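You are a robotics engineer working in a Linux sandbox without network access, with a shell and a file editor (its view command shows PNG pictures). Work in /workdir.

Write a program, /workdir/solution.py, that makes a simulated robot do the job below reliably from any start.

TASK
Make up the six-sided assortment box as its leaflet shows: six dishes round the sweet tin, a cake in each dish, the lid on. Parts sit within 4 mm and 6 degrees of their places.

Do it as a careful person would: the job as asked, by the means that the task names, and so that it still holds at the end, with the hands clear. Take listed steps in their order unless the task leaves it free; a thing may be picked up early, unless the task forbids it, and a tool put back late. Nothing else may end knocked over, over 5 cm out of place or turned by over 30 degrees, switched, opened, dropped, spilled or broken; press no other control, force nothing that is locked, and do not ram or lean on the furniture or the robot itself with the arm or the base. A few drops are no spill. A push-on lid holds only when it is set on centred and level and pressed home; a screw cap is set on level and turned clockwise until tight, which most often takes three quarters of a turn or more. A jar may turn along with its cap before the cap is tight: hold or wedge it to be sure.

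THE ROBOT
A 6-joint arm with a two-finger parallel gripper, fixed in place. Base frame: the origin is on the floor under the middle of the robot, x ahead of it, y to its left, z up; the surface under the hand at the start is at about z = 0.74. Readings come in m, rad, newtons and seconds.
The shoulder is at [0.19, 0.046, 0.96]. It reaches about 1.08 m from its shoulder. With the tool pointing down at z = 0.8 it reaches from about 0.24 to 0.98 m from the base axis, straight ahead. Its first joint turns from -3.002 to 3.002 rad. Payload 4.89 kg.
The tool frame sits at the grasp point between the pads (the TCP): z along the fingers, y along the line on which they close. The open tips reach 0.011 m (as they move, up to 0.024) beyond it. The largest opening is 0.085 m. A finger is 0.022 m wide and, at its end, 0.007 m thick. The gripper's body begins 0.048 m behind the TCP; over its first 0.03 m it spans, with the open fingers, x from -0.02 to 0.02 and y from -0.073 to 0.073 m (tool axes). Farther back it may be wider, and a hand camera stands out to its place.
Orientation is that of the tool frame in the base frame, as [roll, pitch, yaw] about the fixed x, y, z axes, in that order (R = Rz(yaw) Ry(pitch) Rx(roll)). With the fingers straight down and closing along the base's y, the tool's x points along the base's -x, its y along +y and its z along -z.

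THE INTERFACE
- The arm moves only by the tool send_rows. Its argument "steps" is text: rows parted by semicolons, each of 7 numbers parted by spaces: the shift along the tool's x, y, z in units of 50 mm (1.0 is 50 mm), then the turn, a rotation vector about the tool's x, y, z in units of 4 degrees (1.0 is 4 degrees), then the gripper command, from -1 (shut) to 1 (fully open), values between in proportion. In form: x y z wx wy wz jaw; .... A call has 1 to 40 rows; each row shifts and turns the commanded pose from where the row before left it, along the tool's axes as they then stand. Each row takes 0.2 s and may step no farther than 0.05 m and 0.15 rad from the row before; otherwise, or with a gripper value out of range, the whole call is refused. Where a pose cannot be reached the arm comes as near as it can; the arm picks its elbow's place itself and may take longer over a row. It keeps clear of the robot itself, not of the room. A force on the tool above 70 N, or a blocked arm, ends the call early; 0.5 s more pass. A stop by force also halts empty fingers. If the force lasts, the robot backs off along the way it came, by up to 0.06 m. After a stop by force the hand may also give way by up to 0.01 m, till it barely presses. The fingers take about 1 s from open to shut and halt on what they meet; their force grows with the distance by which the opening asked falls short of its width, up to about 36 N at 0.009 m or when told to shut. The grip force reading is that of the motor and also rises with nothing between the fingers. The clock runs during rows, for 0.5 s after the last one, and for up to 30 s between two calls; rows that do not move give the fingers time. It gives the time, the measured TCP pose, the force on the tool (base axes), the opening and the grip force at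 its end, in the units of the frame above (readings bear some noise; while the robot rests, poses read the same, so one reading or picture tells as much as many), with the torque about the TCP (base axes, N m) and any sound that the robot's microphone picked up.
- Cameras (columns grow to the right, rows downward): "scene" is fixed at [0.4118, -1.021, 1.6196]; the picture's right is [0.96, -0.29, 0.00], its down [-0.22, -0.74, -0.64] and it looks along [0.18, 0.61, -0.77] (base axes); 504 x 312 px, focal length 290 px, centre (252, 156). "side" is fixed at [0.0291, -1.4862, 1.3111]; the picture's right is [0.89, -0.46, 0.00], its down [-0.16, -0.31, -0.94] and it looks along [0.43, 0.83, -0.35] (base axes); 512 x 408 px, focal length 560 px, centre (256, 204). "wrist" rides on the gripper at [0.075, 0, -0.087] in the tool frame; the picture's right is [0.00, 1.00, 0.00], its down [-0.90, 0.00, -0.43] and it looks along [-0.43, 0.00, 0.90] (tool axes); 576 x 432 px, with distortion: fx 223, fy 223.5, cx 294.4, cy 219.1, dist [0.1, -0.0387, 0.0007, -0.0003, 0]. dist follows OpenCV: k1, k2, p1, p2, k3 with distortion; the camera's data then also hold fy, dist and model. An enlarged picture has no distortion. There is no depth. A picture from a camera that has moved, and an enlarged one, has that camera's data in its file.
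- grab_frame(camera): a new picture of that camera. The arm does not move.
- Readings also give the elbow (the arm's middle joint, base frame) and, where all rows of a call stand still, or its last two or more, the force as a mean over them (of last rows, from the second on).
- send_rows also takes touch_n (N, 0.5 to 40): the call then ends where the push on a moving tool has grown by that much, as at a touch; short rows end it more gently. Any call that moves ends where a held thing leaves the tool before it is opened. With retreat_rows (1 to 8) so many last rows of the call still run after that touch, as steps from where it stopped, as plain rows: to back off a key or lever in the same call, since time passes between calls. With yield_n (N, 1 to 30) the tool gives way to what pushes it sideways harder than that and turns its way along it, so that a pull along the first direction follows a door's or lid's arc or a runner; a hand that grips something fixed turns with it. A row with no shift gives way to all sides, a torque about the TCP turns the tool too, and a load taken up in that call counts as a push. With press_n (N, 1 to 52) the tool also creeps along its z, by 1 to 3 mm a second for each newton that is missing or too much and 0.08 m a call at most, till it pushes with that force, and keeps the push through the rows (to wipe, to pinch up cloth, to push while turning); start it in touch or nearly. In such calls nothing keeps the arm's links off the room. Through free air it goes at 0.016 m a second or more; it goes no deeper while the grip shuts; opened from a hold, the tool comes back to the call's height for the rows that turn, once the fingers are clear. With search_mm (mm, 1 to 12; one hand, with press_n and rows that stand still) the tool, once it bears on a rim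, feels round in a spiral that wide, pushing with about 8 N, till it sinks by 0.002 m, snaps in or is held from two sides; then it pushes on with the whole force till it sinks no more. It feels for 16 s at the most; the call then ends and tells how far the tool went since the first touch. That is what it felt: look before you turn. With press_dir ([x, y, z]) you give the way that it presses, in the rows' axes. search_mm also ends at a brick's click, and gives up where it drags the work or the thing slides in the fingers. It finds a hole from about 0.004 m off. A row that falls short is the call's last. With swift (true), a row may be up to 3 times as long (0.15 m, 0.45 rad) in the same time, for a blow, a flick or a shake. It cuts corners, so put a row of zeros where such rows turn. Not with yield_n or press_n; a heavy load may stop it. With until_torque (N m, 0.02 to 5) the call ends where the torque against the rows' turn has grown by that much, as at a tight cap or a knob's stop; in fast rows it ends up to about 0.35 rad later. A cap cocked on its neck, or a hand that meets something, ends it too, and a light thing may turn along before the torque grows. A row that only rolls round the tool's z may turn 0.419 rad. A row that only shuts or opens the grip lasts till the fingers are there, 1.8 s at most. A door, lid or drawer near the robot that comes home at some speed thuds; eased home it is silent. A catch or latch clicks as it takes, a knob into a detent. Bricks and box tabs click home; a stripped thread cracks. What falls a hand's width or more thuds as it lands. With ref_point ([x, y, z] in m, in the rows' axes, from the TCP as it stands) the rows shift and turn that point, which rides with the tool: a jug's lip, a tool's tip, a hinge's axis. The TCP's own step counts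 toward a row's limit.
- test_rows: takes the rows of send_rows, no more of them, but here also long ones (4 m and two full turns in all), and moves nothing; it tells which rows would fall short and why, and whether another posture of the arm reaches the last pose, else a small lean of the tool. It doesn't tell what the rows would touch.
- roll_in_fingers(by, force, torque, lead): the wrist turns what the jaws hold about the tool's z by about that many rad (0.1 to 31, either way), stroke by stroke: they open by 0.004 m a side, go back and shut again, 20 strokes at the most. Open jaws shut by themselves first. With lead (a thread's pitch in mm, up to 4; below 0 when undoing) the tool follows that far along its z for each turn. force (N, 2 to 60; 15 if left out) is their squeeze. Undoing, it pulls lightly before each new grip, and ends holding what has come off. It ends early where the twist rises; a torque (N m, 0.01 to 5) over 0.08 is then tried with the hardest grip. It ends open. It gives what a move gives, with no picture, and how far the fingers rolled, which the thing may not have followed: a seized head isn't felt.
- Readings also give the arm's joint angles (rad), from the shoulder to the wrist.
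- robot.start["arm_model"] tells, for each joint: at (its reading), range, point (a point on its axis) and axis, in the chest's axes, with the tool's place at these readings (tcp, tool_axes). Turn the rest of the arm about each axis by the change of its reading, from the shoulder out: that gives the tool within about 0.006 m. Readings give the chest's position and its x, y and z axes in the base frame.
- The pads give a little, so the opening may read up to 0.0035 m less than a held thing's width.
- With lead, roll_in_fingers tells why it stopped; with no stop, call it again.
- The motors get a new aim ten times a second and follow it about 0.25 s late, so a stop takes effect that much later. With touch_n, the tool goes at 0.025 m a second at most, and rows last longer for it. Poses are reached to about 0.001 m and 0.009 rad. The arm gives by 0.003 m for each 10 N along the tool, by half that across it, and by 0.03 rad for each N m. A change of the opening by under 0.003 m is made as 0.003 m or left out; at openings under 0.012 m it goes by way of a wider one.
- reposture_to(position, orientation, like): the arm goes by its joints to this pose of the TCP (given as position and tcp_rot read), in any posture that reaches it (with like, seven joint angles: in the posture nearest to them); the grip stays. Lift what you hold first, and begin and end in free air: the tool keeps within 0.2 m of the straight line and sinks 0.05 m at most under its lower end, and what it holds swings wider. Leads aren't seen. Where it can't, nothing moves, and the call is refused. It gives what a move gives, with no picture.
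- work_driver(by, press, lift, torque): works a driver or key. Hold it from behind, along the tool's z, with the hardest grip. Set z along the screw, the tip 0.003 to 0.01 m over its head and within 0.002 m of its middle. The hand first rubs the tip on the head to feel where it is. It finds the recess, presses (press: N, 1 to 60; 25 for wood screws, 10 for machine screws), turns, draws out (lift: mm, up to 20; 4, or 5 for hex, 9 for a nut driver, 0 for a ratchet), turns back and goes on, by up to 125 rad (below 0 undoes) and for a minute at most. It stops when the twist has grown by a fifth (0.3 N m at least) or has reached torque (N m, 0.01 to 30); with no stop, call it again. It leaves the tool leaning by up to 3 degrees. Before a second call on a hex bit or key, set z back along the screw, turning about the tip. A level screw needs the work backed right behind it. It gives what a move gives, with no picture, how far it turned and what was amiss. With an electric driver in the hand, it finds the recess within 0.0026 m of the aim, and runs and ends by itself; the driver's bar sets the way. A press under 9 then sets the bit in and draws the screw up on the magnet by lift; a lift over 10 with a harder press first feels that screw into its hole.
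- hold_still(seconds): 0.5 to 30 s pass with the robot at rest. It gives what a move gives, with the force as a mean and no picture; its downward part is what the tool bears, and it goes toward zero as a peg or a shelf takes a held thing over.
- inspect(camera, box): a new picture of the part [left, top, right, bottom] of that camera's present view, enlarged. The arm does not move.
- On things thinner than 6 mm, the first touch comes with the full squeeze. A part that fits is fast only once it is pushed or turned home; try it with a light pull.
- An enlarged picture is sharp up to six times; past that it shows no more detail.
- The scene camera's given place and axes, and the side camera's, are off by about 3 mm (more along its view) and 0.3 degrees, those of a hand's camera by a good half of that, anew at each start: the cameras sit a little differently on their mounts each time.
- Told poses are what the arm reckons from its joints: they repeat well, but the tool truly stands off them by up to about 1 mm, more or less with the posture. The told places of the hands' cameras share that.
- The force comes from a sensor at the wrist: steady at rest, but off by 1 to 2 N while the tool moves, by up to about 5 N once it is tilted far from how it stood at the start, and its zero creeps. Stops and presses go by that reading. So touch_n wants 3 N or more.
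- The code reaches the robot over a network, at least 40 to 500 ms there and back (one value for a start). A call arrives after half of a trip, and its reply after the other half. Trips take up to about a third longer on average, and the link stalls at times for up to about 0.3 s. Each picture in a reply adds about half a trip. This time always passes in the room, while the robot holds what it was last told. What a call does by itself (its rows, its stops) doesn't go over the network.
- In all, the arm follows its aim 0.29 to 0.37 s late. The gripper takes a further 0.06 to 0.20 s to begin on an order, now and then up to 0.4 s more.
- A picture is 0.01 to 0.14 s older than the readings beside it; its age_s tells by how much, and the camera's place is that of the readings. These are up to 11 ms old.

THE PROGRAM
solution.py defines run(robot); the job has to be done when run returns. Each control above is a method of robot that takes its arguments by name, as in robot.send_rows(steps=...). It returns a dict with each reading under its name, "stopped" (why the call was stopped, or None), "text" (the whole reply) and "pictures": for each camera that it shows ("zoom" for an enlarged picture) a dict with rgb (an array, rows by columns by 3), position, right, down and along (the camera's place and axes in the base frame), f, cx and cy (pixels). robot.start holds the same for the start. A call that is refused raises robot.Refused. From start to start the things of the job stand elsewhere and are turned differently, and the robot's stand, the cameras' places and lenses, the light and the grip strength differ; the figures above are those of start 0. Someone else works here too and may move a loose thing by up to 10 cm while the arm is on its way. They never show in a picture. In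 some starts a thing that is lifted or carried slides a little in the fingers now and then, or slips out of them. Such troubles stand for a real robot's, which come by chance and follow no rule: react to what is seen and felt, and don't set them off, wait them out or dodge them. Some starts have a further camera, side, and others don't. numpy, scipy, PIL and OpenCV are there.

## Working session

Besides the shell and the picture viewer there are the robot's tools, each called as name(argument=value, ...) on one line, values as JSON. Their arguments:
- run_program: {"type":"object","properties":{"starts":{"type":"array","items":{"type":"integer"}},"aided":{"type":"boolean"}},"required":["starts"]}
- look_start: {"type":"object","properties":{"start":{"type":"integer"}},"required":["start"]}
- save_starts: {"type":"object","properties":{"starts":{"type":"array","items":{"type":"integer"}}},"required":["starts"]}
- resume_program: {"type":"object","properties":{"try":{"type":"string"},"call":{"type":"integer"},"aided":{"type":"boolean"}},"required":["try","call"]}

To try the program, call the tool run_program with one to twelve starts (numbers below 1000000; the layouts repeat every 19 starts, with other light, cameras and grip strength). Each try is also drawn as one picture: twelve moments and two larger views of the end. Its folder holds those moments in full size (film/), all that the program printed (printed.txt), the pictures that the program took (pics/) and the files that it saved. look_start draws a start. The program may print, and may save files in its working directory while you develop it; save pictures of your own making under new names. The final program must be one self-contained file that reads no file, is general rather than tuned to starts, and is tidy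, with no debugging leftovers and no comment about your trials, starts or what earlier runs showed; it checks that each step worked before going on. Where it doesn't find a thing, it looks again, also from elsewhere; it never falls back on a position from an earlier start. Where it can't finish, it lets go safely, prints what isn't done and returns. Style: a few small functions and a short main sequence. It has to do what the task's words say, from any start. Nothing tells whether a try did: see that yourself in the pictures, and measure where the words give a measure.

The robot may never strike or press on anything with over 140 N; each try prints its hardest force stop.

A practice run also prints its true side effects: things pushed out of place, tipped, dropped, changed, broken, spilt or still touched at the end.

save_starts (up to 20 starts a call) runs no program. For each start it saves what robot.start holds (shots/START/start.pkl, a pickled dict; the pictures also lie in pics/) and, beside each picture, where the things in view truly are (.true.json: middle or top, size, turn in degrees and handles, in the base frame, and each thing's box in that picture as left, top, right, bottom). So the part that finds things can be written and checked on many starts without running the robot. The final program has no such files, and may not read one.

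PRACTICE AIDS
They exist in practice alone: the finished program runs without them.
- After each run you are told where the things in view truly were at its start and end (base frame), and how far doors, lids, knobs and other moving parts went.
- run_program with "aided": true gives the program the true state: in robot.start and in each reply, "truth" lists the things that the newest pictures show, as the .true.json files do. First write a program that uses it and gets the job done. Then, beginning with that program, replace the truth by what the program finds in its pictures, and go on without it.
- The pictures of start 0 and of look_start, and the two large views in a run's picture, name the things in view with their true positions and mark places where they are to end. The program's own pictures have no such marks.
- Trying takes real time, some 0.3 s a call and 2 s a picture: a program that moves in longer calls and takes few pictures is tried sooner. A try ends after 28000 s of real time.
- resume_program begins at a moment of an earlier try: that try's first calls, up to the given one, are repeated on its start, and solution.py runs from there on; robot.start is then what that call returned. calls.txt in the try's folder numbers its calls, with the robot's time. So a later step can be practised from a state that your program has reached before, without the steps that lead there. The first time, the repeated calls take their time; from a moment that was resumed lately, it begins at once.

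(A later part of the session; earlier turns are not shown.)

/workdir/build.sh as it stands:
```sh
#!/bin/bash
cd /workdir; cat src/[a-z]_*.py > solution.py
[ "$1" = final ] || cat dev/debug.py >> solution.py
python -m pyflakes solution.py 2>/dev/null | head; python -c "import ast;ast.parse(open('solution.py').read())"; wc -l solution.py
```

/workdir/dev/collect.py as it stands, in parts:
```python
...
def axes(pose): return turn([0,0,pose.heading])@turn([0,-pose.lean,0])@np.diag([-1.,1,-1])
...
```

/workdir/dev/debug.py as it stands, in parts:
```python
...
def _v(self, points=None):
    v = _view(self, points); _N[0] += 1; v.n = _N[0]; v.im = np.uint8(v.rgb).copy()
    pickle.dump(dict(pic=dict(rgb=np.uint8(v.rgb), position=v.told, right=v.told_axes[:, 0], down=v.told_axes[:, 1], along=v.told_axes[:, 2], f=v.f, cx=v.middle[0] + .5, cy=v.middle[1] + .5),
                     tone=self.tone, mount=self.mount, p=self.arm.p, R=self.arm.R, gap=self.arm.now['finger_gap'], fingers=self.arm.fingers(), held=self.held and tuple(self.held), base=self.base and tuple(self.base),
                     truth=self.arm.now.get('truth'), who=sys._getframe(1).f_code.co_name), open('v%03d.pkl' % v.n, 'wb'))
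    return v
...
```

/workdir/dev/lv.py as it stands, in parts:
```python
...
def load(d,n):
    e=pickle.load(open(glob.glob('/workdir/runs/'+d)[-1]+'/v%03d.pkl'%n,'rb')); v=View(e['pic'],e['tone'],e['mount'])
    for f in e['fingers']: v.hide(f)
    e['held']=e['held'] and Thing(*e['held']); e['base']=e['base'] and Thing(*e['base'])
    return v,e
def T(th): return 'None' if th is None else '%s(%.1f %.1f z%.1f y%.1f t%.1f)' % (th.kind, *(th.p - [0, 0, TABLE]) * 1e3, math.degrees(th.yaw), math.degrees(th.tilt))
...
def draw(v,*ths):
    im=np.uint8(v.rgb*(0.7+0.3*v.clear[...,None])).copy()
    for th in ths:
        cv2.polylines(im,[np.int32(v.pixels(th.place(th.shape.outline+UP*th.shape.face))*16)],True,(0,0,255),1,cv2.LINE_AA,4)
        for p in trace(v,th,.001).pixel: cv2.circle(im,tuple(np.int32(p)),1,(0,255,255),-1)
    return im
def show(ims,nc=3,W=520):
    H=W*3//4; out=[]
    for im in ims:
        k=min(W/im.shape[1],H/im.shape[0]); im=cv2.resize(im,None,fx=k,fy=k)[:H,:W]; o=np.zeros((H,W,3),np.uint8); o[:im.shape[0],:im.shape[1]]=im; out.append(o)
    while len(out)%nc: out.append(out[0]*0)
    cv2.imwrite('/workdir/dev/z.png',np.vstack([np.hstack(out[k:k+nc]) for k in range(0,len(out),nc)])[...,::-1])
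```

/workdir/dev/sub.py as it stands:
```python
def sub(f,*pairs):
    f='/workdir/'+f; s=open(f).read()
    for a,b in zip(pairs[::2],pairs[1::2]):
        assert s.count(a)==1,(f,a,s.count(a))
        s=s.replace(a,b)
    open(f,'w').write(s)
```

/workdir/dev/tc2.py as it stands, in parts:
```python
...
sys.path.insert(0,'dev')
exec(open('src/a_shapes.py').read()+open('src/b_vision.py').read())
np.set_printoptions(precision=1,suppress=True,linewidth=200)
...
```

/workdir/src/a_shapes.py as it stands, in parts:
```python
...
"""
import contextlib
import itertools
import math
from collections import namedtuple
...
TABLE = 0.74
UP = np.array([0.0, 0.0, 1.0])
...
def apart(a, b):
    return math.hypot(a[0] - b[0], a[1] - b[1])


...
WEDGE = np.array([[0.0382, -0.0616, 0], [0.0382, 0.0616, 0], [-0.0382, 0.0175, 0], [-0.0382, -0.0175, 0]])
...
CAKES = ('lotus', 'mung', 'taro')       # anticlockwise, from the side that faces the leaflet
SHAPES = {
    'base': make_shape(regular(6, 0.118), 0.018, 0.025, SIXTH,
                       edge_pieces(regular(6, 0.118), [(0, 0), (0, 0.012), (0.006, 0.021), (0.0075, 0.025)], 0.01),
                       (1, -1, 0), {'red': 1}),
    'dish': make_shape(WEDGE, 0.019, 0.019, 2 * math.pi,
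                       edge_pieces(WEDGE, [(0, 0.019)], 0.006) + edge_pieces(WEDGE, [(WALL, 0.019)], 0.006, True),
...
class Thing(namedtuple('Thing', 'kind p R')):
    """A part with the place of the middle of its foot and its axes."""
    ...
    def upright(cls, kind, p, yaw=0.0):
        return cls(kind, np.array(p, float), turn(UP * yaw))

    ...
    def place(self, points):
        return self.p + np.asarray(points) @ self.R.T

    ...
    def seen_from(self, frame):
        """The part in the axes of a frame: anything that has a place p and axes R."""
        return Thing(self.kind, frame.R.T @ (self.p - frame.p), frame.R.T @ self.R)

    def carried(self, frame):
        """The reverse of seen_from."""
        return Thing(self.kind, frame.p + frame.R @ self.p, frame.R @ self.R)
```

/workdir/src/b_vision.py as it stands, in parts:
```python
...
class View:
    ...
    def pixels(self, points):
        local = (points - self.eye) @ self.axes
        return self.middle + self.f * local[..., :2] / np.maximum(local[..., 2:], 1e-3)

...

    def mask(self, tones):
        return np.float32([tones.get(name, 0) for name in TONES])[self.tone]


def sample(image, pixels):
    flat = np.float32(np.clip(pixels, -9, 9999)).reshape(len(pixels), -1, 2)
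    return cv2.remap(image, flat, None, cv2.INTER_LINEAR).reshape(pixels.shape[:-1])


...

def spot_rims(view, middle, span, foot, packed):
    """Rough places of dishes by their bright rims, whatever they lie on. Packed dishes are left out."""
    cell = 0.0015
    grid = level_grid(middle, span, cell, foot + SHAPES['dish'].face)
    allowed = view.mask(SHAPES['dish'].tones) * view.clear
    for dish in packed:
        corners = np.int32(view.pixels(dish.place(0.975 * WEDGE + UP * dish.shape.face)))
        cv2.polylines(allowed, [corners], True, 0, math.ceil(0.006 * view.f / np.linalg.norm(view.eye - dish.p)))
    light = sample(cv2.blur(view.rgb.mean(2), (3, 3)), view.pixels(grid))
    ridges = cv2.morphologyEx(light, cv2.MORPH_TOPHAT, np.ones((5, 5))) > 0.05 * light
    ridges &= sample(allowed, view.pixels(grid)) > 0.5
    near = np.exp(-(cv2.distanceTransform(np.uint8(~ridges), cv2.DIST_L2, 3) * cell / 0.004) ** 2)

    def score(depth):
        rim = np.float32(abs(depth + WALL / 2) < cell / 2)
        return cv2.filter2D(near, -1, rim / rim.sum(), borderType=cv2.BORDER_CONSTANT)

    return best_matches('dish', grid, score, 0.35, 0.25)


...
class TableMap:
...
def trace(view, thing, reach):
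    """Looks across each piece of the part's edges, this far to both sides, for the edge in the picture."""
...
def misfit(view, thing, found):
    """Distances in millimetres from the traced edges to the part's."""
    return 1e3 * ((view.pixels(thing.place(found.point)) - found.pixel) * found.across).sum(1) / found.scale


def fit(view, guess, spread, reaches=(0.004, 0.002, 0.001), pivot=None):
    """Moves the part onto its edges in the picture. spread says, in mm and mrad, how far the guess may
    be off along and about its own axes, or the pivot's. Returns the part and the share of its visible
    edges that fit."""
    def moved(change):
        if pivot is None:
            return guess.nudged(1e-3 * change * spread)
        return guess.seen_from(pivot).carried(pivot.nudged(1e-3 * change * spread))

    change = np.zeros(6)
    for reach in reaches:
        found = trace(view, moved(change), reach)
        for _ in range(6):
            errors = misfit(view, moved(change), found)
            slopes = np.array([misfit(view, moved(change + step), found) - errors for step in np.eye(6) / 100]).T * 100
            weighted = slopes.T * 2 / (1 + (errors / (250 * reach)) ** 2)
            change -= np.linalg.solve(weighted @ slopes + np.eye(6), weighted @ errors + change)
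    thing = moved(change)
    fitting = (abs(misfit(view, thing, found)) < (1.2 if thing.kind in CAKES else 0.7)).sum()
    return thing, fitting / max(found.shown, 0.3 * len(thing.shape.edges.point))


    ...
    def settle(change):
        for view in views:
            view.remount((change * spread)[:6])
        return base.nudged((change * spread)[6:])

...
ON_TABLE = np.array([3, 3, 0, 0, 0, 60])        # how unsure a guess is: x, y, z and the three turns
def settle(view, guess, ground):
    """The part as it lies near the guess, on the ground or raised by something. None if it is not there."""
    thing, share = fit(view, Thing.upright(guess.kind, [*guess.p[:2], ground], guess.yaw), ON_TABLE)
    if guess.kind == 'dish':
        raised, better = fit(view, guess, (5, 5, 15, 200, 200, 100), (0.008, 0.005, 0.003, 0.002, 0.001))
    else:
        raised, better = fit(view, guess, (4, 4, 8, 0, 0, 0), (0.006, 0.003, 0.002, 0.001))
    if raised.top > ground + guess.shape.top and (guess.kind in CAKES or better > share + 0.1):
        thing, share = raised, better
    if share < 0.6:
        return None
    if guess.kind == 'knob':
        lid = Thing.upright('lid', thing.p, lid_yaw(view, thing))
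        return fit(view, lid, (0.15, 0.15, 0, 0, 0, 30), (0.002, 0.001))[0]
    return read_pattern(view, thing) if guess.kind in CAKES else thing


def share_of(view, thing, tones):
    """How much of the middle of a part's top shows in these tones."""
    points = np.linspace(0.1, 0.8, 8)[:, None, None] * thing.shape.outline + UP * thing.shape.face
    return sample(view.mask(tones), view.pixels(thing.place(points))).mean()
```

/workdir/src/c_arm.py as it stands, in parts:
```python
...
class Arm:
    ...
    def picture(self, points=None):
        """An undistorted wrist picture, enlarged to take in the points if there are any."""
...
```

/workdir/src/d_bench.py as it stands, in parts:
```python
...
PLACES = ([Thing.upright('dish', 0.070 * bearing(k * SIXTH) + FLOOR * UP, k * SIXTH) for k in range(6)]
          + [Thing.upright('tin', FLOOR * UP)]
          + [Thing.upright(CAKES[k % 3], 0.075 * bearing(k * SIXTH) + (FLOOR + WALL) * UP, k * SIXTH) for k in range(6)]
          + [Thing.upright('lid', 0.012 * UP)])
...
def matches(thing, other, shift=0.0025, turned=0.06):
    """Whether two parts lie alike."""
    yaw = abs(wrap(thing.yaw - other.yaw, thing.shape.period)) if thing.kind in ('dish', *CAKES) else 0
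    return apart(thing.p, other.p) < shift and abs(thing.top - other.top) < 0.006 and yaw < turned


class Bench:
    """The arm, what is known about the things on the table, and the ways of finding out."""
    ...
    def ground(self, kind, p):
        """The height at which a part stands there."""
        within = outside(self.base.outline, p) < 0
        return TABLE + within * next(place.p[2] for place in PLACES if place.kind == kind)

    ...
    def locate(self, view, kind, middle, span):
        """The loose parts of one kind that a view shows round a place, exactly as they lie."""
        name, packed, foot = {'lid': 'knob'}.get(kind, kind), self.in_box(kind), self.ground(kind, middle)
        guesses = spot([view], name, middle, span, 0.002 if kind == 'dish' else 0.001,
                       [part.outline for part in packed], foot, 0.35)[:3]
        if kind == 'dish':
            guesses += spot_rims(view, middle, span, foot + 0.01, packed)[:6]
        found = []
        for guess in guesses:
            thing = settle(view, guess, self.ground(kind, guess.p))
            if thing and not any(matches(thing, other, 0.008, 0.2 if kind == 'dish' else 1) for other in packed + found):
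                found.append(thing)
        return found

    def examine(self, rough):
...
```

```bash
cd /workdir && grep -v " send " runs/018_start23/log.txt | grep -n -E "> fill|! |settle.*locate.*-> dish|pick_up dish|> set_aside|STOP|settle.*review" | sed 's/  */ /g' | cut -c1-190 | sed -n 1,110p
```

```text
7: 55.1 > fill 0
9: 60.3 settle#14 locate dish(783.4 188.5 z0.0 y0.0 t0.0) -> dish(784.1 189.8 z0.0 y-1.8 t0.0) 1.00 1.00
10: 60.3 settle#14 locate dish(895.4 182.5 z0.0 y-170.0 t0.0) -> dish(900.7 181.4 z0.0 y-169.1 t0.7) 0.40 1.00
11: 60.3 settle#14 locate dish(783.9 189.0 z10.0 y0.0 t0.0) -> dish(784.1 189.8 z0.0 y-1.8 t0.0) 1.00 1.00
15: 60.3 settle#14 locate dish(893.4 180.0 z10.0 y-170.0 t0.0) -> dish(900.6 181.0 z-0.4 y-169.6 t0.8) 0.36 1.00
20: 60.3 > pick_up dish(784.1 189.8 z0.0 y-1.8 t0.0) [746 191 z30.8 h1.54 l-0.00 r-0.12]
21: 66.3 fit#15 pick_up dish(784.1 189.9 z-0.1 y-1.8 t0.0) q1.00 d [-0.1 0. -0.1] [ 0. -0. -0.]
37: 92.2 settle#18 review dish(889.7 -50.1 z4.2 y2.0 t0.4) -> dish(889.0 -50.8 z5.0 y2.0 t0.0) 1.00 1.00
39: 92.2 > fill 1
41: 96.5 settle#19 locate dish(609.4 174.5 z0.0 y-25.0 t0.0) -> dish(609.5 175.2 z0.0 y-26.5 t0.0) 1.00 1.00
42: 96.5 settle#19 locate dish(609.4 174.5 z10.0 y-25.0 t0.0) -> dish(609.5 175.2 z0.0 y-26.5 t0.0) 1.00 1.00
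51: 96.5 > pick_up dish(609.5 175.2 z0.0 y-26.5 t0.0) [575 192 z30.8 h-2.03 l-0.00 r0.12]
52: 106.8 fit#20 pick_up dish(609.9 174.9 z-0.4 y-26.4 t0.2) q1.00 d [ 0.5 -0.1 -0.4] [0.1 0.1 0. ]
69: 133.1 settle#23 review dish(890.1 -50.3 z5.0 y1.8 t0.0) -> dish(889.8 -50.2 z5.0 y2.0 t0.0) 1.00 1.00
70: 133.1 settle#23 review dish(853.2 9.9 z6.0 y62.0 t0.3) -> dish(852.5 9.8 z5.0 y62.1 t0.0) 1.00 1.00
72: 133.1 > fill 2
74: 137.6 settle#24 locate dish(765.4 346.5 z0.0 y-160.0 t0.0) -> dish(765.9 345.8 z0.0 y-159.1 t0.0) 1.00 1.00
76: 137.6 settle#24 locate dish(765.4 346.5 z10.0 y-160.0 t0.0) -> dish(765.9 345.8 z0.0 y-159.1 t0.0) 1.00 1.00
85: 137.6 > pick_up dish(765.9 345.8 z0.0 y-159.1 t0.0) [801 359 z30.8 h1.94 l-0.00 r0.12]
86: 145.8 fit#25 pick_up dish(765.3 346.0 z-0.2 y-159.1 t0.1) q0.99 d [ 0.5 -0.3 -0.2] [0.1 0.1 0. ]
90: 156.9 ! seat the move was stopped: stopped in row 8: the held thing left the tool; the commanded pose is now the measured one
94: 164.0 settle#27 review dish(889.3 -50.1 z5.0 y2.0 t0.0) -> dish(889.6 -50.3 z5.0 y1.9 t0.0) 1.00 1.00
95: 164.0 settle#27 review dish(852.0 10.0 z5.0 y62.1 t0.0) -> dish(852.2 9.9 z5.0 y62.1 t0.0) 1.00 1.00
98: 167.8 settle#28 locate dish(779.4 267.3 z0.0 y180.0 t0.0) -> dish(779.9 268.6 z0.0 y177.3 t0.0) 1.00 1.00
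100: 167.8 settle#28 locate dish(778.9 266.8 z10.0 y180.0 t0.0) -> dish(779.9 268.6 z0.0 y177.3 t0.0) 1.00 1.00
102: 167.8 settle#28 locate dish(778.9 241.3 z10.0 y180.0 t0.0) -> dish(777.9 252.0 z3.8 y177.5 t6.8) 0.35 0.64
106: 171.4 settle#29 locate dish(779.9 268.0 z0.0 y175.0 t0.0) -> dish(779.9 268.5 z0.0 y177.3 t0.0) 1.00 1.00
107: 171.4 settle#29 locate dish(887.9 178.0 z0.0 y65.0 t0.0) -> dish(890.6 178.5 z10.5 y71.0 t4.2) 0.71 1.00
109: 171.4 settle#29 locate dish(779.4 268.5 z10.0 y180.0 t0.0) -> dish(779.8 268.5 z0.0 y177.3 t0.0) 1.00 1.00
118: 171.4 > pick_up dish(779.9 268.5 z0.0 y177.3 t0.0) [818 267 z30.8 h1.52 l-0.00 r0.12]
119: 176.1 fit#30 pick_up dish(779.5 268.5 z-0.0 y177.3 t0.1) q1.00 d [ 0.4 -0. -0. ] [ 0.1 -0. 0.1]
135: 201.6 settle#33 review dish(889.7 -50.2 z5.0 y1.7 t0.0) -> dish(889.4 -50.2 z5.0 y1.8 t0.0) 1.00 1.00
136: 201.6 settle#33 review dish(852.5 10.1 z5.0 y61.9 t0.0) -> dish(852.3 10.0 z5.0 y61.9 t0.0) 1.00 1.00
137: 201.6 settle#33 review dish(783.1 8.5 z5.0 y122.1 t0.3) -> dish(782.3 8.0 z5.0 y121.9 t0.0) 1.00 0.93
139: 201.6 > fill 3
141: 206.4 settle#34 locate dish(647.4 328.5 z0.0 y180.0 t0.0) -> dish(648.0 328.1 z0.0 y178.7 t0.0) 1.00 1.00
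142: 206.4 settle#34 locate dish(646.4 328.0 z10.0 y180.0 t0.0) -> dish(648.0 328.1 z0.0 y178.7 t0.0) 1.00 1.00
151: 206.4 > pick_up dish(648.0 328.1 z0.0 y178.7 t0.0) [686 327 z30.8 h1.55 l-0.00 r0.12]
152: 212.3 fit#35 pick_up dish(647.6 328.2 z-0.2 y178.7 t0.1) q0.97 d [ 0.4 -0.2 -0.2] [0.1 0.1 0. ]
168: 239.1 settle#38 review dish(889.0 -50.0 z5.0 y1.9 t0.0) -> dish(889.3 -50.2 z5.0 y1.7 t0.0) 1.00 1.00
169: 239.1 settle#38 review dish(851.8 10.1 z5.0 y62.0 t0.0) -> dish(852.4 10.0 z5.0 y61.9 t0.0) 1.00 1.00
170: 239.1 settle#38 review dish(781.8 8.0 z5.0 y122.0 t0.0) -> dish(782.6 8.2 z5.0 y121.9 t0.0) 0.91 0.91
171: 239.1 settle#38 review dish(748.9 -52.5 z5.4 y-177.7 t0.3) -> dish(749.7 -53.6 z5.0 y-178.2 t0.0) 0.98 1.00
173: 239.1 > fill 4
175: 243.0 settle#39 locate dish(900.6 180.5 z0.0 y-170.0 t0.0) -> dish(900.6 181.0 z0.0 y-169.4 t0.0) 1.00 1.00
177: 243.0 settle#39 locate dish(899.6 180.0 z10.0 y-170.0 t0.0) -> dish(900.6 181.0 z0.0 y-169.4 t0.0) 1.00 1.00
186: 243.0 > set_aside dish(900.6 181.0 z0.0 y-169.4 t0.0)
190: 247.9 settle#40 review dish(889.2 -49.9 z5.0 y1.7 t0.0) -> dish(889.4 -50.0 z5.0 y1.7 t0.0) 1.00 1.00
191: 247.9 settle#40 review dish(852.3 10.3 z5.0 y62.0 t0.0) -> dish(852.4 10.3 z5.0 y61.9 t0.0) 1.00 1.00
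192: 247.9 settle#40 review dish(782.5 8.5 z5.0 y121.9 t0.0) -> dish(782.5 8.4 z5.0 y121.9 t0.0) 0.96 0.96
193: 247.9 settle#40 review dish(749.5 -53.3 z5.0 y-178.2 t0.0) -> dish(749.6 -53.4 z5.0 y-178.1 t0.0) 0.99 1.00
195: 268.1 settle#40 locate dish(883.7 -46.3 z15.0 y0.0 t0.0) -> dish(883.4 -49.9 z19.6 y2.2 t2.8) 0.59 0.93
196: 268.1 settle#40 locate dish(747.2 -55.3 z15.0 y180.0 t0.0) -> dish(749.6 -53.4 z5.0 y-178.1 t0.0) 0.98 0.70
197: 268.1 settle#40 locate dish(844.7 3.2 z15.0 y65.0 t0.0) -> dish(846.5 1.6 z24.9 y63.1 t7.9) 0.50 0.89
204: 268.1 > pick_up dish(900.6 181.0 z0.0 y-169.4 t0.0) [863 174 z30.8 h1.76 l-0.00 r-0.12]
205: 280.3 fit#47 pick_up dish(900.5 181.0 z0.0 y-169.4 t0.1) q0.88 d [ 0.1 -0.1 0. ] [ 0.1 -0. 0. ]
214: 303.3 settle#50 locate dish(855.5 1.6 z15.0 y60.0 t0.0) -> dish(852.0 2.2 z29.6 y62.2 t20.5) 0.22 1.00
215: 303.3 settle#50 locate dish(884.0 -41.9 z15.0 y0.0 t0.0) -> dish(881.8 -44.6 z26.0 y0.5 t16.5) 0.30 1.00
216: 303.3 settle#50 locate dish(791.0 13.6 z15.0 y120.0 t0.0) -> dish(790.1 13.2 z5.0 y122.0 t0.0) 0.70 0.76
218: 303.3 settle#50 locate dish(839.0 9.1 z15.0 y60.0 t0.0) -> dish(848.9 9.1 z14.1 y61.9 t0.6) 0.30 0.65
222: 303.3 > set_aside dish(852.0 2.2 z29.6 y62.2 t20.5)
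226: 307.0 settle#51 review dish(889.7 -50.5 z5.0 y1.6 t0.0) -> dish(889.2 -50.2 z5.0 y1.7 t0.0) 1.00 1.00
227: 307.0 settle#51 review dish(852.8 9.9 z5.0 y61.8 t0.0) -> dish(852.2 10.1 z5.0 y61.9 t0.0) 1.00 1.00
228: 307.0 settle#51 review dish(782.9 8.2 z5.0 y121.8 t0.0) -> dish(782.4 8.2 z5.0 y122.0 t0.0) 0.88 0.89
229: 307.0 settle#51 review dish(749.8 -53.6 z5.0 y-178.2 t0.0) -> dish(749.5 -53.6 z5.0 y-178.2 t0.0) 1.00 1.00
232: 327.3 settle#51 locate dish(852.5 -1.7 z15.0 y60.0 t0.0) -> dish(852.8 0.9 z19.6 y62.0 t1.8) 0.46 0.93
233: 327.3 settle#51 locate dish(884.0 -58.7 z15.0 y0.0 t0.0) -> dish(879.6 -58.9 z33.5 y3.0 t16.3) 0.33 0.82
240: 327.3 > pick_up dish(852.0 2.2 z29.6 y62.2 t20.5) [823 27 z62.2 h1.62 l-0.06 r0.07]
241: 338.7 fit#58 pick_up dish(853.9 2.2 z29.4 y62.4 t20.5) q0.59 d [ 0.8 -1.7 0.2] [-0.2 0. 0.2]
242: 346.2 ! pick_up the dish is not in the fingers
243: 346.2 ! set_aside the dish is not in the fingers
247: 352.6 settle#59 review dish(889.0 -49.7 z5.0 y1.8 t0.0) -> dish(889.4 -50.0 z5.0 y1.7 t0.0) 1.00 1.00
248: 352.6 settle#59 review dish(851.9 10.4 z5.0 y62.0 t0.0) -> dish(852.5 10.3 z5.0 y61.9 t0.0) 1.00 1.00
249: 352.6 settle#59 review dish(782.1 8.4 z5.0 y122.1 t0.0) -> dish(782.6 8.4 z5.0 y121.9 t0.0) 0.92 0.92
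250: 352.6 settle#59 review dish(749.3 -53.4 z5.0 y-178.1 t0.0) -> dish(749.6 -53.3 z5.0 y-178.2 t0.0) 1.00 1.00
255: 355.4 settle#60 locate dish(885.6 -45.4 z15.0 y0.0 t0.0) -> dish(891.3 -47.7 z9.7 y2.4 t13.2) 0.34 0.78
256: 355.4 settle#60 locate dish(902.1 -54.4 z15.0 y125.0 t0.0) -> dish(899.7 -55.1 z32.3 y121.7 t0.4) 0.18 0.64
257: 355.4 settle#60 locate dish(857.1 4.1 z15.0 y-60.0 t0.0) -> dish(855.0 7.5 z16.2 y-58.3 t0.8) 0.21 0.74
264: 355.4 > set_aside dish(899.7 -55.1 z32.3 y121.7 t0.4)
268: 358.9 settle#61 review dish(889.1 -49.9 z5.0 y1.7 t0.0) -> dish(889.2 -49.9 z5.0 y1.7 t0.0) 1.00 1.00
269: 358.9 settle#61 review dish(852.2 10.4 z5.0 y61.9 t0.0) -> dish(852.2 10.3 z5.0 y61.9 t0.0) 1.00 1.00
270: 358.9 settle#61 review dish(782.4 8.5 z5.0 y121.9 t0.0) -> dish(782.4 8.5 z5.0 y122.0 t0.0) 0.98 0.93
271: 358.9 settle#61 review dish(749.4 -53.2 z5.0 y-178.2 t0.0) -> dish(749.5 -53.2 z5.0 y-178.2 t0.0) 0.98 0.98
273: 379.2 settle#61 locate dish(747.1 -55.3 z15.0 y180.0 t0.0) -> dish(749.5 -53.3 z5.0 y-178.2 t0.0) 0.98 0.69
275: 379.2 settle#61 locate dish(883.6 -44.8 z15.0 y0.0 t0.0) -> dish(883.4 -49.7 z19.1 y2.1 t2.3) 0.61 0.93
276: 379.2 settle#61 locate dish(844.6 3.2 z15.0 y65.0 t0.0) -> dish(846.9 2.6 z22.5 y63.1 t7.2) 0.40 0.94
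282: 379.2 > pick_up dish(899.7 -55.1 z32.3 y121.7 t0.4) [866 -76 z62.8 h-0.49 l0.00 r0.13]
283: 390.0 fit#68 pick_up dish(897.4 -55.8 z32.9 y121.5 t1.2) q0.38 d [0.5 2.3 0.6] [-0.8 -0.1 -0.2]
284: 390.0 ! pick_up the dish no longer lies where it was
285: 390.0 ! set_aside the dish no longer lies where it was
289: 394.6 settle#69 review dish(889.9 -50.4 z5.0 y1.6 t0.0) -> dish(889.5 -49.9 z5.0 y1.7 t0.0) 1.00 1.00
290: 394.6 settle#69 review dish(853.1 9.9 z5.0 y61.7 t0.0) -> dish(852.6 10.2 z5.0 y61.9 t0.0) 1.00 1.00
291: 394.6 settle#69 review dish(783.3 8.3 z5.0 y121.8 t0.0) -> dish(782.7 8.4 z5.0 y121.9 t0.0) 1.00 1.00
292: 394.6 settle#69 review dish(750.2 -53.3 z5.0 y-178.3 t0.0) -> dish(749.8 -53.2 z5.0 y-178.2 t0.0) 1.00 1.00
295: 397.7 settle#70 locate dish(794.4 8.6 z15.0 y125.0 t0.0) -> dish(790.1 6.4 z22.6 y123.9 t18.0) 0.24 1.00
296: 397.7 settle#70 locate dish(840.9 10.1 z15.0 y60.0 t0.0) -> dish(852.1 9.9 z4.8 y61.8 t1.0) 0.18 1.00
297: 397.7 settle#70 locate dish(857.4 1.1 z15.0 y60.0 t0.0) -> dish(853.6 7.9 z14.7 y61.7 t2.1) 0.31 0.74
298: 397.7 settle#70 locate dish(885.9 -42.4 z15.0 y120.0 t0.0) -> dish(888.5 -46.1 z16.2 y121.6 t1.5) 0.11 0.76
301: 401.3 settle#71 locate dish(754.1 -43.1 z15.0 y180.0 t0.0) -> dish(753.9 -47.2 z17.7 y-175.9 t13.0) 0.18 1.00
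302: 401.3 settle#71 locate dish(841.1 10.9 z15.0 y60.0 t0.0) -> dish(845.3 9.0 z17.5 y59.7 t13.6) 0.32 1.00
303: 401.3 settle#71 locate dish(791.6 7.9 z15.0 y120.0 t0.0) -> dish(785.3 8.8 z13.8 y121.9 t0.1) 0.22 0.93
304: 401.3 settle#71 locate dish(775.1 -1.1 z15.0 y120.0 t0.0) -> dish(781.0 6.3 z13.7 y121.9 t0.5) 0.24 0.93
305: 401.3 settle#71 locate dish(773.6 19.9 z15.0 y0.0 t0.0) -> dish(774.6 17.2 z26.7 y1.9 t0.7) 0.22 0.66
310: 401.3 > pick_up dish(774.6 17.2 z26.7 y1.9 t0.7) [737 16 z57.8 h1.60 l0.01 r-0.11]
311: 409.3 fit#72 pick_up dish(774.0 15.7 z26.4 y2.0 t0.8) q0.18 d [-0.6 -1.5 -0.3] [ 0.2 -0.2 0. ]
312: 409.3 ! pick_up the dish no longer lies where it was
316: 414.1 settle#73 review dish(888.8 -49.6 z5.0 y1.9 t0.0) -> dish(889.1 -50.2 z5.0 y1.7 t0.0) 1.00 1.00
317: 414.1 settle#73 review dish(851.7 10.4 z5.0 y62.0 t0.0) -> dish(852.2 10.1 z5.0 y62.0 t0.0) 1.00 1.00
318: 414.1 settle#73 review dish(781.9 8.4 z5.0 y122.1 t0.0) -> dish(782.4 8.2 z5.0 y122.0 t0.0) 0.97 0.96
319: 414.1 settle#73 review dish(749.2 -53.4 z5.0 y-178.0 t0.0) -> dish(749.4 -53.6 z5.0 y-178.2 t0.0) 0.98 1.00
```

```bash
cd /workdir && cat dev/sub.py dev/lv.py && python - <<'E'
import sys; sys.path.insert(0,'dev')
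from sub import sub
sub('src/b_vision.py',
'''    def mask(self, tones):''','''    def without_rims(self, dishes):
        view = copy.copy(self)
        view.clear = self.clear.copy()
        for dish in dishes:
            corners = np.int32(self.pixels(dish.place(0.975 * WEDGE + UP * dish.shape.face)).clip(-9999, 9999))
            cv2.polylines(view.clear, [corners], True, 0, math.ceil(0.006 * self.f / np.linalg.norm(self.eye - dish.p)))
        return view

    def mask(self, tones):''',
'''def spot_rims(view, middle, span, foot, packed):
    """Rough places of dishes by their bright rims, whatever they lie on. Packed dishes are left out."""''',
'''def spot_rims(view, middle, span, foot):
    """Rough places of dishes by their bright rims, whatever they lie on."""''',
'''    allowed = view.mask(SHAPES['dish'].tones) * view.clear
    for dish in packed:
        corners = np.int32(view.pixels(dish.place(0.975 * WEDGE + UP * dish.shape.face)))
        cv2.polylines(allowed, [corners], True, 0, math.ceil(0.006 * view.f / np.linalg.norm(view.eye - dish.p)))
''','',
'''    ridges &= sample(allowed, view.pixels(grid)) > 0.5''','''    ridges &= sample(view.mask(SHAPES['dish'].tones) * view.clear, view.pixels(grid)) > 0.5''',
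'''    thing = moved(change)
    fitting = (abs(misfit(view, thing, found)) < (1.2 if thing.kind in CAKES else 0.7)).sum()
    return thing, fitting / max(found.shown, 0.3 * len(thing.shape.edges.point))
''','''    return moved(change), agreement(view, moved(change))
''',
'''def fit(view, guess, spread, reaches=(0.004, 0.002, 0.001), pivot=None):
    """Moves the part onto its edges in the picture. spread says, in mm and mrad, how far the guess may
    be off along and about its own axes, or the pivot's. Returns the part and the share of its visible
    edges that fit."""''','''def agreement(view, thing):
    """The share of the part's visible edges that the picture shows where they should be."""
    found = trace(view, thing, 0.001)
    fitting = (abs(misfit(view, thing, found)) < (1.2 if thing.kind in CAKES else 0.7)).sum()
    return fitting / max(found.shown, 0.3 * len(thing.shape.edges.point))


def fit(view, guess, spread, reaches=(0.004, 0.002, 0.001), pivot=None):
    """Moves the part onto its edges in the picture. spread says, in mm and mrad, how far the guess may
    be off along and about its own axes, or the pivot's. Returns the part and its agreement."""''',
'''    thing, share = fit(view, Thing.upright(guess.kind, [*guess.p[:2], ground], guess.yaw), ON_TABLE)
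    if guess.kind == 'dish':''','''    def grounded(thing):
        ray = thing.place(UP * thing.shape.face) - view.eye
        face = view.eye + ray * (ground + thing.shape.face - view.eye[2]) / ray[2]
        return fit(view, Thing.upright(thing.kind, [*face[:2], ground], thing.yaw), ON_TABLE)

    if guess.kind == 'dish':''',
'''    if raised.top > ground + guess.shape.top and''','''    thing, share = max(grounded(guess), grounded(raised), key=lambda entry: entry[1])
    if raised.top > ground + guess.shape.top and''',
'''def share_of(view, thing, tones):''','''def distinct(view, things, known):
    """The parts that are not among the known ones, each once. A dish must show a rim of its own."""
    found = []
    for thing in sorted(things, key=lambda thing: thing.tilt - agreement(view, thing)):
        if thing.kind == 'dish':
            new = agreement(view.without_rims(known + found), thing) > 0.55
        else:
            new = all(apart(thing.p, other.p) > 0.015 or abs(thing.top - other.top) > 0.02 for other in known + found)
        found += [thing] * new
    return found


def share_of(view, thing, tones):''')
sub('src/a_shapes.py','import contextlib\n','import contextlib\nimport copy\n')
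sub('src/d_bench.py','''spot_rims(view, middle, span, foot + 0.01, packed)[:6]
        found = []
        for guess in guesses:
            thing = settle(view, guess, self.ground(kind, guess.p))
            if thing and not any(matches(thing, other, 0.008, 0.2 if kind == 'dish' else 1) for other in packed + found):
                found.append(thing)
        return found
''','''spot_rims(view.without_rims(packed), middle, span, foot + 0.01)[:6]
        things = [settle(view, guess, self.ground(kind, guess.p)) for guess in guesses]
        return distinct(view, [thing for thing in things if thing], packed)
''')
E
sed -i 's/found += \[thing\] \* new/if new:\n            found.append(thing)/' src/b_vision.py; ./build.sh
for s in 20 24 26; do echo == $s; grep -v " send " runs/018_start$s/log.txt | grep -E "> fill|! |pick_up dish|> set_aside|< examine" | sed 's/  */ /g' | cut -c1-150 | awk 'NR>8' | head -32; done
```

```text
def sub(f,*pairs):
    f='/workdir/'+f; s=open(f).read()
    for a,b in zip(pairs[::2],pairs[1::2]):
        assert s.count(a)==1,(f,a,s.count(a))
        s=s.replace(a,b)
    open(f,'w').write(s)
import sys,glob,pickle,time
exec(''.join(open(f).read() for f in sorted(glob.glob('/workdir/src/[a-z]_*.py'))))
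np.set_printoptions(precision=1,suppress=True,linewidth=200)
def load(d,n):
    e=pickle.load(open(glob.glob('/workdir/runs/'+d)[-1]+'/v%03d.pkl'%n,'rb')); v=View(e['pic'],e['tone'],e['mount'])
    for f in e['fingers']: v.hide(f)
    e['held']=e['held'] and Thing(*e['held']); e['base']=e['base'] and Thing(*e['base'])
    return v,e
def T(th): return 'None' if th is None else '%s(%.1f %.1f z%.1f y%.1f t%.1f)' % (th.kind, *(th.p - [0, 0, TABLE]) * 1e3, math.degrees(th.yaw), math.degrees(th.tilt))
def D(th,g):
    d=th.seen_from(g); return str(d.p*1e3)+str(np.degrees(Rotation.from_matrix(d.R).as_rotvec()))
def draw(v,*ths):
    im=np.uint8(v.rgb*(0.7+0.3*v.clear[...,None])).copy()
    for th in ths:
        cv2.polylines(im,[np.int32(v.pixels(th.place(th.shape.outline+UP*th.shape.face))*16)],True,(0,0,255),1,cv2.LINE_AA,4)
        for p in trace(v,th,.001).pixel: cv2.circle(im,tuple(np.int32(p)),1,(0,255,255),-1)
    return im
def show(ims,nc=3,W=520):
    H=W*3//4; out=[]
    for im in ims:
        k=min(W/im.shape[1],H/im.shape[0]); im=cv2.resize(im,None,fx=k,fy=k)[:H,:W]; o=np.zeros((H,W,3),np.uint8); o[:im.shape[0],:im.shape[1]]=im; out.append(o)
    while len(out)%nc: out.append(out[0]*0)
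    cv2.imwrite('/workdir/dev/z.png',np.vstack([np.hstack(out[k:k+nc]) for k in range(0,len(out),nc)])[...,::-1])
1250 solution.py
== 20
 94.3 fit#20 pick_up dish(835.2 322.3 z0.0 y-1.4 t0.1) q0.90 d [ 0.3 -0.4 0. ] [ 0. -0.1 -0. ]
 118.0 > fill 2
 121.7 < examine dish(541.3 355.2 z22.4 y151.1 t0.9) cpu 1.1
 121.7 > pick_up dish(541.3 355.2 z22.4 y151.1 t0.9) [574 337 z53.6 h-2.07 l-0.01 r-0.11]
 128.0 fit#25 pick_up dish(543.2 356.6 z21.2 y151.1 t0.5) q0.33 d [-1. -2.2 -1.2] [ 0.4 -0.2 0. ]
 128.0 ! pick_up the dish no longer lies where it was
 137.2 < examine dish(531.6 350.0 z0.0 y31.1 t0.0) cpu 1.1
 137.2 > pick_up dish(531.6 350.0 z0.0 y31.1 t0.0) [499 330 z30.8 h-1.03 l-0.00 r0.12]
 142.9 fit#28 pick_up dish(531.8 350.3 z0.0 y31.1 t0.1) q0.98 d [0.3 0.2 0. ] [-0. -0.1 0. ]
 167.1 > fill 3
 171.2 < examine dish(690.1 478.0 z0.0 y-22.4 t0.0) cpu 1.1
 171.2 > pick_up dish(690.1 478.0 z0.0 y-22.4 t0.0) [655 493 z30.8 h1.18 l-0.00 r-0.12]
 176.3 fit#33 pick_up dish(690.0 478.1 z-0.0 y-22.4 t0.1) q1.00 d [-0.1 0. -0. ] [ 0.1 -0.1 0. ]
 202.3 > fill 4
 206.6 < examine dish(545.5 500.9 z0.0 y179.6 t0.0) cpu 1.1
 206.6 > pick_up dish(545.5 500.9 z0.0 y179.6 t0.0) [584 501 z30.8 h1.56 l-0.00 r0.12]
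 215.6 fit#38 pick_up dish(545.3 501.1 z0.4 y179.7 t0.1) q1.00 d [ 0.2 -0.2 0.4] [-0. -0.1 0. ]
 240.8 > fill 5
 244.9 < examine dish(928.9 478.4 z0.0 y-151.6 t0.0) cpu 1.0
 244.9 > set_aside dish(928.9 478.4 z0.0 y-151.6 t0.0)
 267.3 > pick_up dish(928.9 478.4 z0.0 y-151.6 t0.0) [900 513 z33.8 h-0.03 l0.60 r-0.12]
 280.1 fit#50 pick_up dish(929.1 478.8 z0.0 y-151.6 t0.1) q0.92 d [-0.3 -0.2 0. ] [0. 0.1 0. ]
 302.9 < examine dish(847.4 84.2 z31.6 y115.9 t1.1) cpu 1.1
 302.9 > set_aside dish(847.4 84.2 z31.6 y115.9 t1.1)
 326.3 > pick_up dish(847.4 84.2 z31.6 y115.9 t1.1) [811 66 z61.6 h2.55 l-0.00 r-0.14]
 337.3 fit#61 pick_up dish(845.8 84.7 z31.5 y115.9 t1.2) q0.07 d [ 1.1 1.2 -0.1] [-0.1 0.1 -0. ]
 337.3 ! pick_up the dish no longer lies where it was
 337.3 ! set_aside the dish no longer lies where it was
 343.7 < examine dish(838.1 83.0 z48.4 y-3.5 t38.3) cpu 1.1
 343.7 > set_aside dish(838.1 83.0 z48.4 y-3.5 t38.3)
 364.3 > pick_up dish(838.1 83.0 z48.4 y-3.5 t38.3) [848 48 z80.2 h-0.56 l0.13 r-0.19]
 374.8 fit#71 pick_up dish(839.2 84.9 z47.9 y-3.4 t38.5) q0.16 d [1.1 1.9 0.1] [-0.2 0.2 -0. ]
== 24
 87.7 ! set_aside the dish is not in the fingers
 96.5 < examine dish(691.6 318.5 z0.0 y-163.0 t0.0) cpu 1.1
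 96.5 > pick_up dish(691.6 318.5 z0.0 y-163.0 t0.0) [728 330 z30.8 h1.87 l-0.00 r0.12]
 100.5 fit#26 pick_up dish(691.1 318.6 z-0.0 y-163.0 t0.1) q1.00 d [ 0.4 -0.3 -0. ] [ 0.1 -0. 0. ]
 124.8 > fill 1
 127.6 < examine dish(827.5 339.2 z0.0 y164.4 t0.0) cpu 1.1
 127.6 > set_aside dish(827.5 339.2 z0.0 y164.4 t0.0)
 148.4 > pick_up dish(827.5 339.2 z0.0 y164.4 t0.0) [791 349 z30.8 h1.30 l-0.00 r-0.12]
 158.5 fit#38 pick_up dish(826.8 339.5 z0.2 y164.4 t0.1) q0.91 d [ 0.7 -0.2 0.2] [0. 0.1 0. ]
 177.0 < examine dish(818.3 89.1 z28.0 y1.7 t0.9) cpu 1.1
 177.0 > pick_up dish(818.3 89.1 z28.0 y1.7 t0.9) [781 88 z59.3 h1.60 l0.01 r-0.11]
 181.1 fit#42 pick_up dish(819.8 86.5 z26.7 y1.8 t1.1) q0.44 d [ 1.4 -2.6 -1.2] [0.3 0. 0.1]
 181.1 ! pick_up the dish no longer lies where it was
 186.3 < examine dish(823.7 99.1 z14.2 y0.6 t16.7) cpu 1.2
 186.3 > pick_up dish(823.7 99.1 z14.2 y0.6 t16.7) [785 90 z42.8 h1.54 l0.29 r-0.14]
 190.5 fit#45 pick_up dish(822.8 100.3 z15.3 y0.7 t16.3) q0.13 d [-0.9 1.4 0.7] [-0.4 -0.2 0.1]
 190.5 ! pick_up the dish no longer lies where it was
 196.5 < examine dish(823.4 98.5 z11.5 y0.7 t12.7) cpu 1.1
 196.5 > pick_up dish(823.4 98.5 z11.5 y0.7 t12.7) [785 93 z42.7 h1.56 l0.10 r-0.13]
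 200.4 fit#48 pick_up dish(821.9 99.8 z12.4 y1.1 t12.2) q0.30 d [-1.4 1.5 0.6] [-0.5 -0.4 0.4]
 200.4 ! pick_up the dish no longer lies where it was
 206.2 < examine dish(823.5 98.3 z11.5 y0.7 t12.8) cpu 1.2
 206.2 > pick_up dish(823.5 98.3 z11.5 y0.7 t12.8) [785 93 z42.6 h1.55 l0.11 r-0.13]
 210.1 fit#51 pick_up dish(822.1 99.5 z12.5 y1.2 t12.3) q0.30 d [-1.4 1.5 0.8] [-0.6 -0.5 0.5]
 210.1 ! pick_up the dish no longer lies where it was
 216.1 < examine dish(825.5 98.1 z17.9 y0.7 t12.6) cpu 1.2
 216.1 > pick_up dish(825.5 98.1 z17.9 y0.7 t12.6) [787 91 z47.5 h1.55 l0.22 r-0.13]
 220.3 fit#54 pick_up dish(823.3 98.0 z16.7 y0.6 t12.9) q0.16 d [-2.2 -0.3 -1.1] [ 0.3 -0.1 -0.1]
 220.3 ! pick_up the dish no longer lies where it was
 226.3 < examine dish(824.0 98.8 z14.0 y0.5 t14.9) cpu 1.1
 226.3 > pick_up dish(824.0 98.8 z14.0 y0.5 t14.9) [785 94 z46.0 h1.55 l0.02 r-0.14]
 230.2 fit#57 pick_up dish(822.5 99.8 z14.5 y0.9 t14.6) q0.21 d [-1.4 1.1 0.2] [-0.3 -0.4 0.4]
== 26
 86.5 fit#20 pick_up dish(465.0 499.5 z0.0 y-142.4 t0.0) q0.00 d [0. 0. 0.] [0. 0. 0.]
 86.5 ! pick_up the dish no longer lies where it was
 97.4 < examine dish(469.1 560.7 z11.7 y-140.2 t18.1) cpu 2.2
 97.4 > pick_up dish(469.1 560.7 z11.7 y-140.2 t18.1) [488 581 z52.1 h2.27 l-0.10 r-0.18]
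 101.4 fit#24 pick_up dish(469.8 559.2 z10.9 y-139.9 t18.1) q0.67 d [ 0.7 1.5 -0.8] [-0.4 0.2 0.2]
 107.6 ! pick_up the dish is not in the fingers
 117.6 < examine dish(461.6 556.7 z-0.2 y-22.4 t2.1) cpu 1.1
 117.6 > pick_up dish(461.6 556.7 z-0.2 y-22.4 t2.1) [427 572 z31.4 h-1.96 l0.03 r0.10]
 128.1 fit#27 pick_up dish(462.2 556.5 z-0.4 y-22.9 t1.6) q0.61 d [ 0.6 0.1 -0.2] [ 0.6 -0.1 -0.4]
 129.9 ! pick_up the fingers met something on the way to the dish
 138.2 < examine dish(468.8 552.1 z13.3 y97.9 t4.9) cpu 1.1
 138.2 > pick_up dish(468.8 552.1 z13.3 y97.9 t4.9) [475 517 z46.8 h0.13 l-0.04 r0.05]
 144.9 fit#30 pick_up dish(467.3 550.8 z12.7 y97.8 t4.6) q0.16 d [-1. 1.6 -0.8] [-0.3 -0.2 -0. ]
 144.9 ! pick_up the dish no longer lies where it was
 153.0 < examine dish(466.4 558.0 z0.0 y-142.4 t0.0) cpu 1.1
 153.0 > pick_up dish(466.4 558.0 z0.0 y-142.4 t0.0) [497 581 z30.8 h2.23 l-0.00 r0.12]
 160.0 fit#33 pick_up dish(466.5 557.7 z-0.0 y-142.4 t0.1) q0.98 d [ 0.1 0.3 -0. ] [-0.1 -0.1 0. ]
 183.2 > fill 2
 186.7 < examine dish(342.3 401.0 z10.7 y-40.9 t1.7) cpu 1.2
 186.7 > pick_up dish(342.3 401.0 z10.7 y-40.9 t1.7) [314 425 z42.6 h0.86 l-0.00 r-0.09]
 191.4 fit#38 pick_up dish(340.5 402.8 z9.0 y-40.9 t1.9) q0.42 d [-2.5 0.3 -1.8] [-0. 0.1 -0. ]
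 191.4 ! pick_up the dish no longer lies where it was
 200.4 < examine dish(342.8 400.6 z10.6 y-40.6 t1.1) cpu 1.1
 200.4 > pick_up dish(342.8 400.6 z10.6 y-40.6 t1.1) [314 425 z41.5 h0.86 l0.02 r-0.12]
 204.3 fit#41 pick_up dish(343.5 400.7 z11.0 y-40.6 t1.0) q0.03 d [0.5 0.6 0.3] [-0.1 0. 0.1]
 204.3 ! pick_up the dish no longer lies where it was
 213.4 < examine dish(342.5 400.9 z12.1 y-40.9 t1.9) cpu 1.1
 213.4 > pick_up dish(342.5 400.9 z12.1 y-40.9 t1.9) [314 425 z44.0 h0.86 l0.00 r-0.09]
 217.4 fit#44 pick_up dish(342.1 400.9 z11.9 y-40.9 t1.8) q0.01 d [-0.4 -0.2 -0.1] [ 0.1 -0. -0. ]
 217.4 ! pick_up the dish no longer lies where it was
 226.2 < examine dish(343.1 400.4 z10.7 y-40.7 t0.7) cpu 1.1
 226.2 > pick_up dish(343.1 400.4 z10.7 y-40.7 t0.7) [314 425 z41.4 h0.86 l0.01 r-0.12]
```

```bash
cd /workdir && python - <<'E'
import sys; sys.path.insert(0,'dev')
from sub import sub
sub('dev/debug.py',"truth=self.arm.now.get('truth'),","packed={k: tuple(x) for k, x in self.packed.items()}, truth=self.arm.now.get('truth'),")
E
cat > dev/loc.py <<'E'
# re-run locate on the examine views of a run
exec(open('/workdir/dev/lv.py').read())
import re
from multiprocessing import Pool
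cv2.setNumThreads(1)
def job(a):
    run,n=a
    v,e=load(run,n)
    b=Bench.__new__(Bench); b.base=e['base']; b.packed={}
    if 'packed' in e: b.packed={k:Thing(*x) for k,x in e['packed'].items()}
    else:
        for k in range(6):
            th,q=fit(v,PLACES[k].carried(b.base),ON_TABLE)
            if q>0.6: b.packed[k]=th.seen_from(b.base)
    ray=v.axes@np.r_[(np.array(v.rgb.shape[1::-1])/2-v.middle)/v.f,1]; mid=v.eye+ray*(TABLE-v.eye[2])/ray[2]
    span=0.11 if v.eye[2]<1.0 else 0.22
    t=time.process_time(); f=b.locate(v,'dish',mid,span)
    return '%s #%d p%d %.1fs '%(run[-2:],n,len(b.packed),time.process_time()-t)+' '.join(T(x)[4:]+'%.2f'%agreement(v,x) for x in f), any(x.tilt>0 for x in f) or not f
jobs=[]
for run in sys.argv[1:]:
    ns=sorted({int(m) for m in re.findall(r'settle#(\d+) locate dish',open('/workdir/runs/'+run+'/log.txt').read())})
    jobs+=[(run,n) for n in ns]
with Pool(8) as p:
    r=p.map(job,jobs)
for s,odd in r:
    if odd: print(s)
print(len(r))
E
nproc; OMP_NUM_THREADS=1 python dev/loc.py 018_start20 018_start24 018_start25 018_start26 018_start23 | cut -c1-200
```

```text
2
20 #43 p5 1.7s 
20 #53 p5 1.2s 
20 #54 p5 1.6s 
20 #63 p4 1.8s (947.6 109.3 z25.8 y179.7 t0.3)0.75
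20 #64 p5 1.6s 
20 #73 p5 1.7s 
20 #74 p5 1.6s (803.1 141.9 z5.0 y56.0 t0.0)0.71
20 #83 p4 1.7s 
20 #84 p6 1.6s 
20 #93 p5 1.7s 
20 #96 p5 1.2s 
20 #98 p5 1.2s 
20 #101 p5 1.2s 
20 #102 p5 1.1s 
20 #103 p5 1.2s 
20 #104 p5 1.7s 
20 #113 p5 1.2s 
20 #116 p5 1.2s 
20 #117 p5 1.6s 
20 #126 p5 1.1s 
24 #14 p0 1.3s (691.4 318.5 z0.0 y-163.1 t0.0)1.00 (815.8 312.6 z0.0 y44.3 t0.0)0.89
24 #15 p0 1.7s 
24 #25 p0 1.2s (691.6 318.5 z0.0 y-163.1 t0.0)0.99 (797.1 321.7 z23.2 y29.9 t28.2)0.80
24 #31 p1 1.6s 
24 #41 p2 1.2s 
24 #44 p1 1.6s 
24 #47 p1 1.2s 
24 #50 p1 1.2s 
24 #53 p1 1.2s 
24 #56 p1 1.2s 
24 #59 p2 1.2s 
24 #62 p1 1.2s 
24 #65 p1 1.2s 
24 #68 p1 1.2s 
24 #69 p1 1.6s (947.9 63.5 z27.2 y177.4 t12.5)0.64
25 #23 p0 1.2s (708.0 -85.4 z0.0 y-81.8 t0.0)1.00
25 #44 p0 1.2s (708.0 -85.5 z0.0 y-81.8 t0.0)1.00
26 #32 p0 1.2s (466.4 558.0 z0.0 y-142.4 t0.0)1.00 (363.9 662.9 z0.0 y36.0 t0.0)1.00
26 #37 p0 1.2s (344.2 393.2 z0.0 y79.2 t0.0)1.00 (230.9 462.7 z0.0 y99.2 t0.0)0.70
26 #40 p0 1.1s (246.0 513.6 z0.0 y-20.7 t0.0)1.00 (344.2 393.0 z0.0 y79.2 t0.0)1.00
26 #43 p0 1.2s (344.3 393.0 z0.0 y79.2 t0.0)1.00 (239.7 496.8 z0.0 y-20.8 t0.0)0.69
26 #46 p0 1.2s (344.5 392.9 z0.0 y79.2 t0.0)1.00 (246.4 513.5 z0.0 y-20.7 t0.0)1.00
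26 #49 p0 1.2s (246.1 513.5 z0.0 y-20.7 t0.0)1.00 (344.2 392.9 z0.0 y79.2 t0.0)1.00
26 #52 p0 1.1s (343.9 393.2 z0.0 y79.2 t0.0)1.00 (239.2 496.6 z0.0 y-20.8 t0.0)0.70
26 #55 p0 1.2s (344.3 393.0 z0.0 y79.2 t0.0)1.00 (246.1 513.7 z0.0 y-20.8 t0.0)1.00
26 #58 p0 1.2s (344.0 393.0 z0.0 y79.2 t0.0)1.00 (245.8 513.6 z0.0 y-20.7 t0.0)1.00
26 #61 p0 1.1s (344.3 392.8 z0.0 y79.2 t0.0)1.00 (246.1 513.5 z0.0 y-20.7 t0.0)1.00
26 #64 p0 1.2s (344.2 393.0 z0.0 y79.2 t0.0)1.00 (241.8 502.6 z0.0 y-20.8 t0.0)0.78
26 #65 p2 1.5s 
26 #74 p2 1.1s 
26 #75 p3 1.7s 
26 #84 p2 1.1s (677.0 446.1 z5.0 y103.4 t0.0)1.00
26 #85 p3 1.6s 
23 #14 p0 1.2s (784.1 189.8 z0.0 y-1.8 t0.0)1.00 (894.8 191.1 z0.0 y-49.3 t0.0)0.65
23 #40 p4 1.6s 
23 #50 p4 1.0s 
23 #51 p4 1.6s 
23 #60 p4 1.7s 
23 #61 p4 1.6s 
23 #70 p4 1.1s 
23 #71 p4 1.1s 
23 #74 p4 1.1s 
23 #75 p4 1.1s 
23 #78 p2 1.2s 
23 #79 p4 1.1s 
23 #80 p2 1.1s 
23 #81 p4 1.7s 
23 #91 p0 1.7s 
23 #92 p0 1.6s (1007.1 -202.9 z0.0 y-180.0 t0.0)0.62
23 #93 p0 1.2s (741.5 164.0 z4.6 y4.3 t0.1)0.96 (703.0 226.9 z4.3 y-56.0 t1.7)0.77
23 #98 p2 1.7s (637.8 324.6 z0.0 y-55.4 t0.0)1.00 (634.6 214.2 z5.0 y124.5 t0.0)0.87 (594.2 155.9 z14.5 y-177.1 t16.6)0.96
23 #103 p3 1.2s (642.0 322.8 z0.0 y-175.4 t0.0)1.00 (634.6 214.2 z5.0 y124.4 t0.0)0.96
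23 #115 p3 1.1s 
23 #143 p2 1.3s (641.8 323.3 z0.0 y-175.4 t0.0)1.00
23 #152 p4 1.2s (641.9 323.3 z0.0 y-175.5 t0.0)1.00
122
```

```bash
cd /workdir && cat > dev/t1.py <<'E'
exec(open('/workdir/dev/lv.py').read())
ims=[]
for run,n,p,y in [('018_start20',63,(947.6,109.3,25.8),179.7),('018_start24',69,(947.9,63.5,27.2),177.4),('018_start23',92,(1007.1,-202.9,0),180),('018_start23',98,(594.2,155.9,14.5),-177.1),('018_start20',74,(803.1,141.9,5),56),('018_start23',93,(703.0,226.9,4.3),-56)]:
    v,e=load(run,n); th=Thing.upright('dish',np.array(p)/1e3+[0,0,TABLE],math.radians(y))
    th,q=fit(v,th,(5,5,15,200,200,100)); print(T(th),q,share_of(v,th,SHAPES['dish'].tones),trace(v,th,.001).shown/len(th.shape.edges.point))
    ims.append(draw(v,th))
show(ims)
E
python dev/t1.py
```

```text
dish(946.9 107.5 z29.9 y179.6 t0.9) 0.7678571428571429 0.625 0.6222222222222222
dish(947.3 62.9 z28.5 y178.8 t7.3) 0.6 0.6842041 1.0
dish(1006.9 -203.8 z0.3 y179.9 t3.4) 0.6 0.6860657 0.7222222222222222
dish(591.7 155.5 z25.3 y-177.0 t16.7) 0.6333333333333333 1.0 1.0
dish(803.2 141.8 z3.1 y56.0 t0.5) 0.7111111111111111 1.0 1.0
dish(703.5 226.6 z5.1 y-56.4 t3.5) 0.775 0.96875 0.8888888888888888
```

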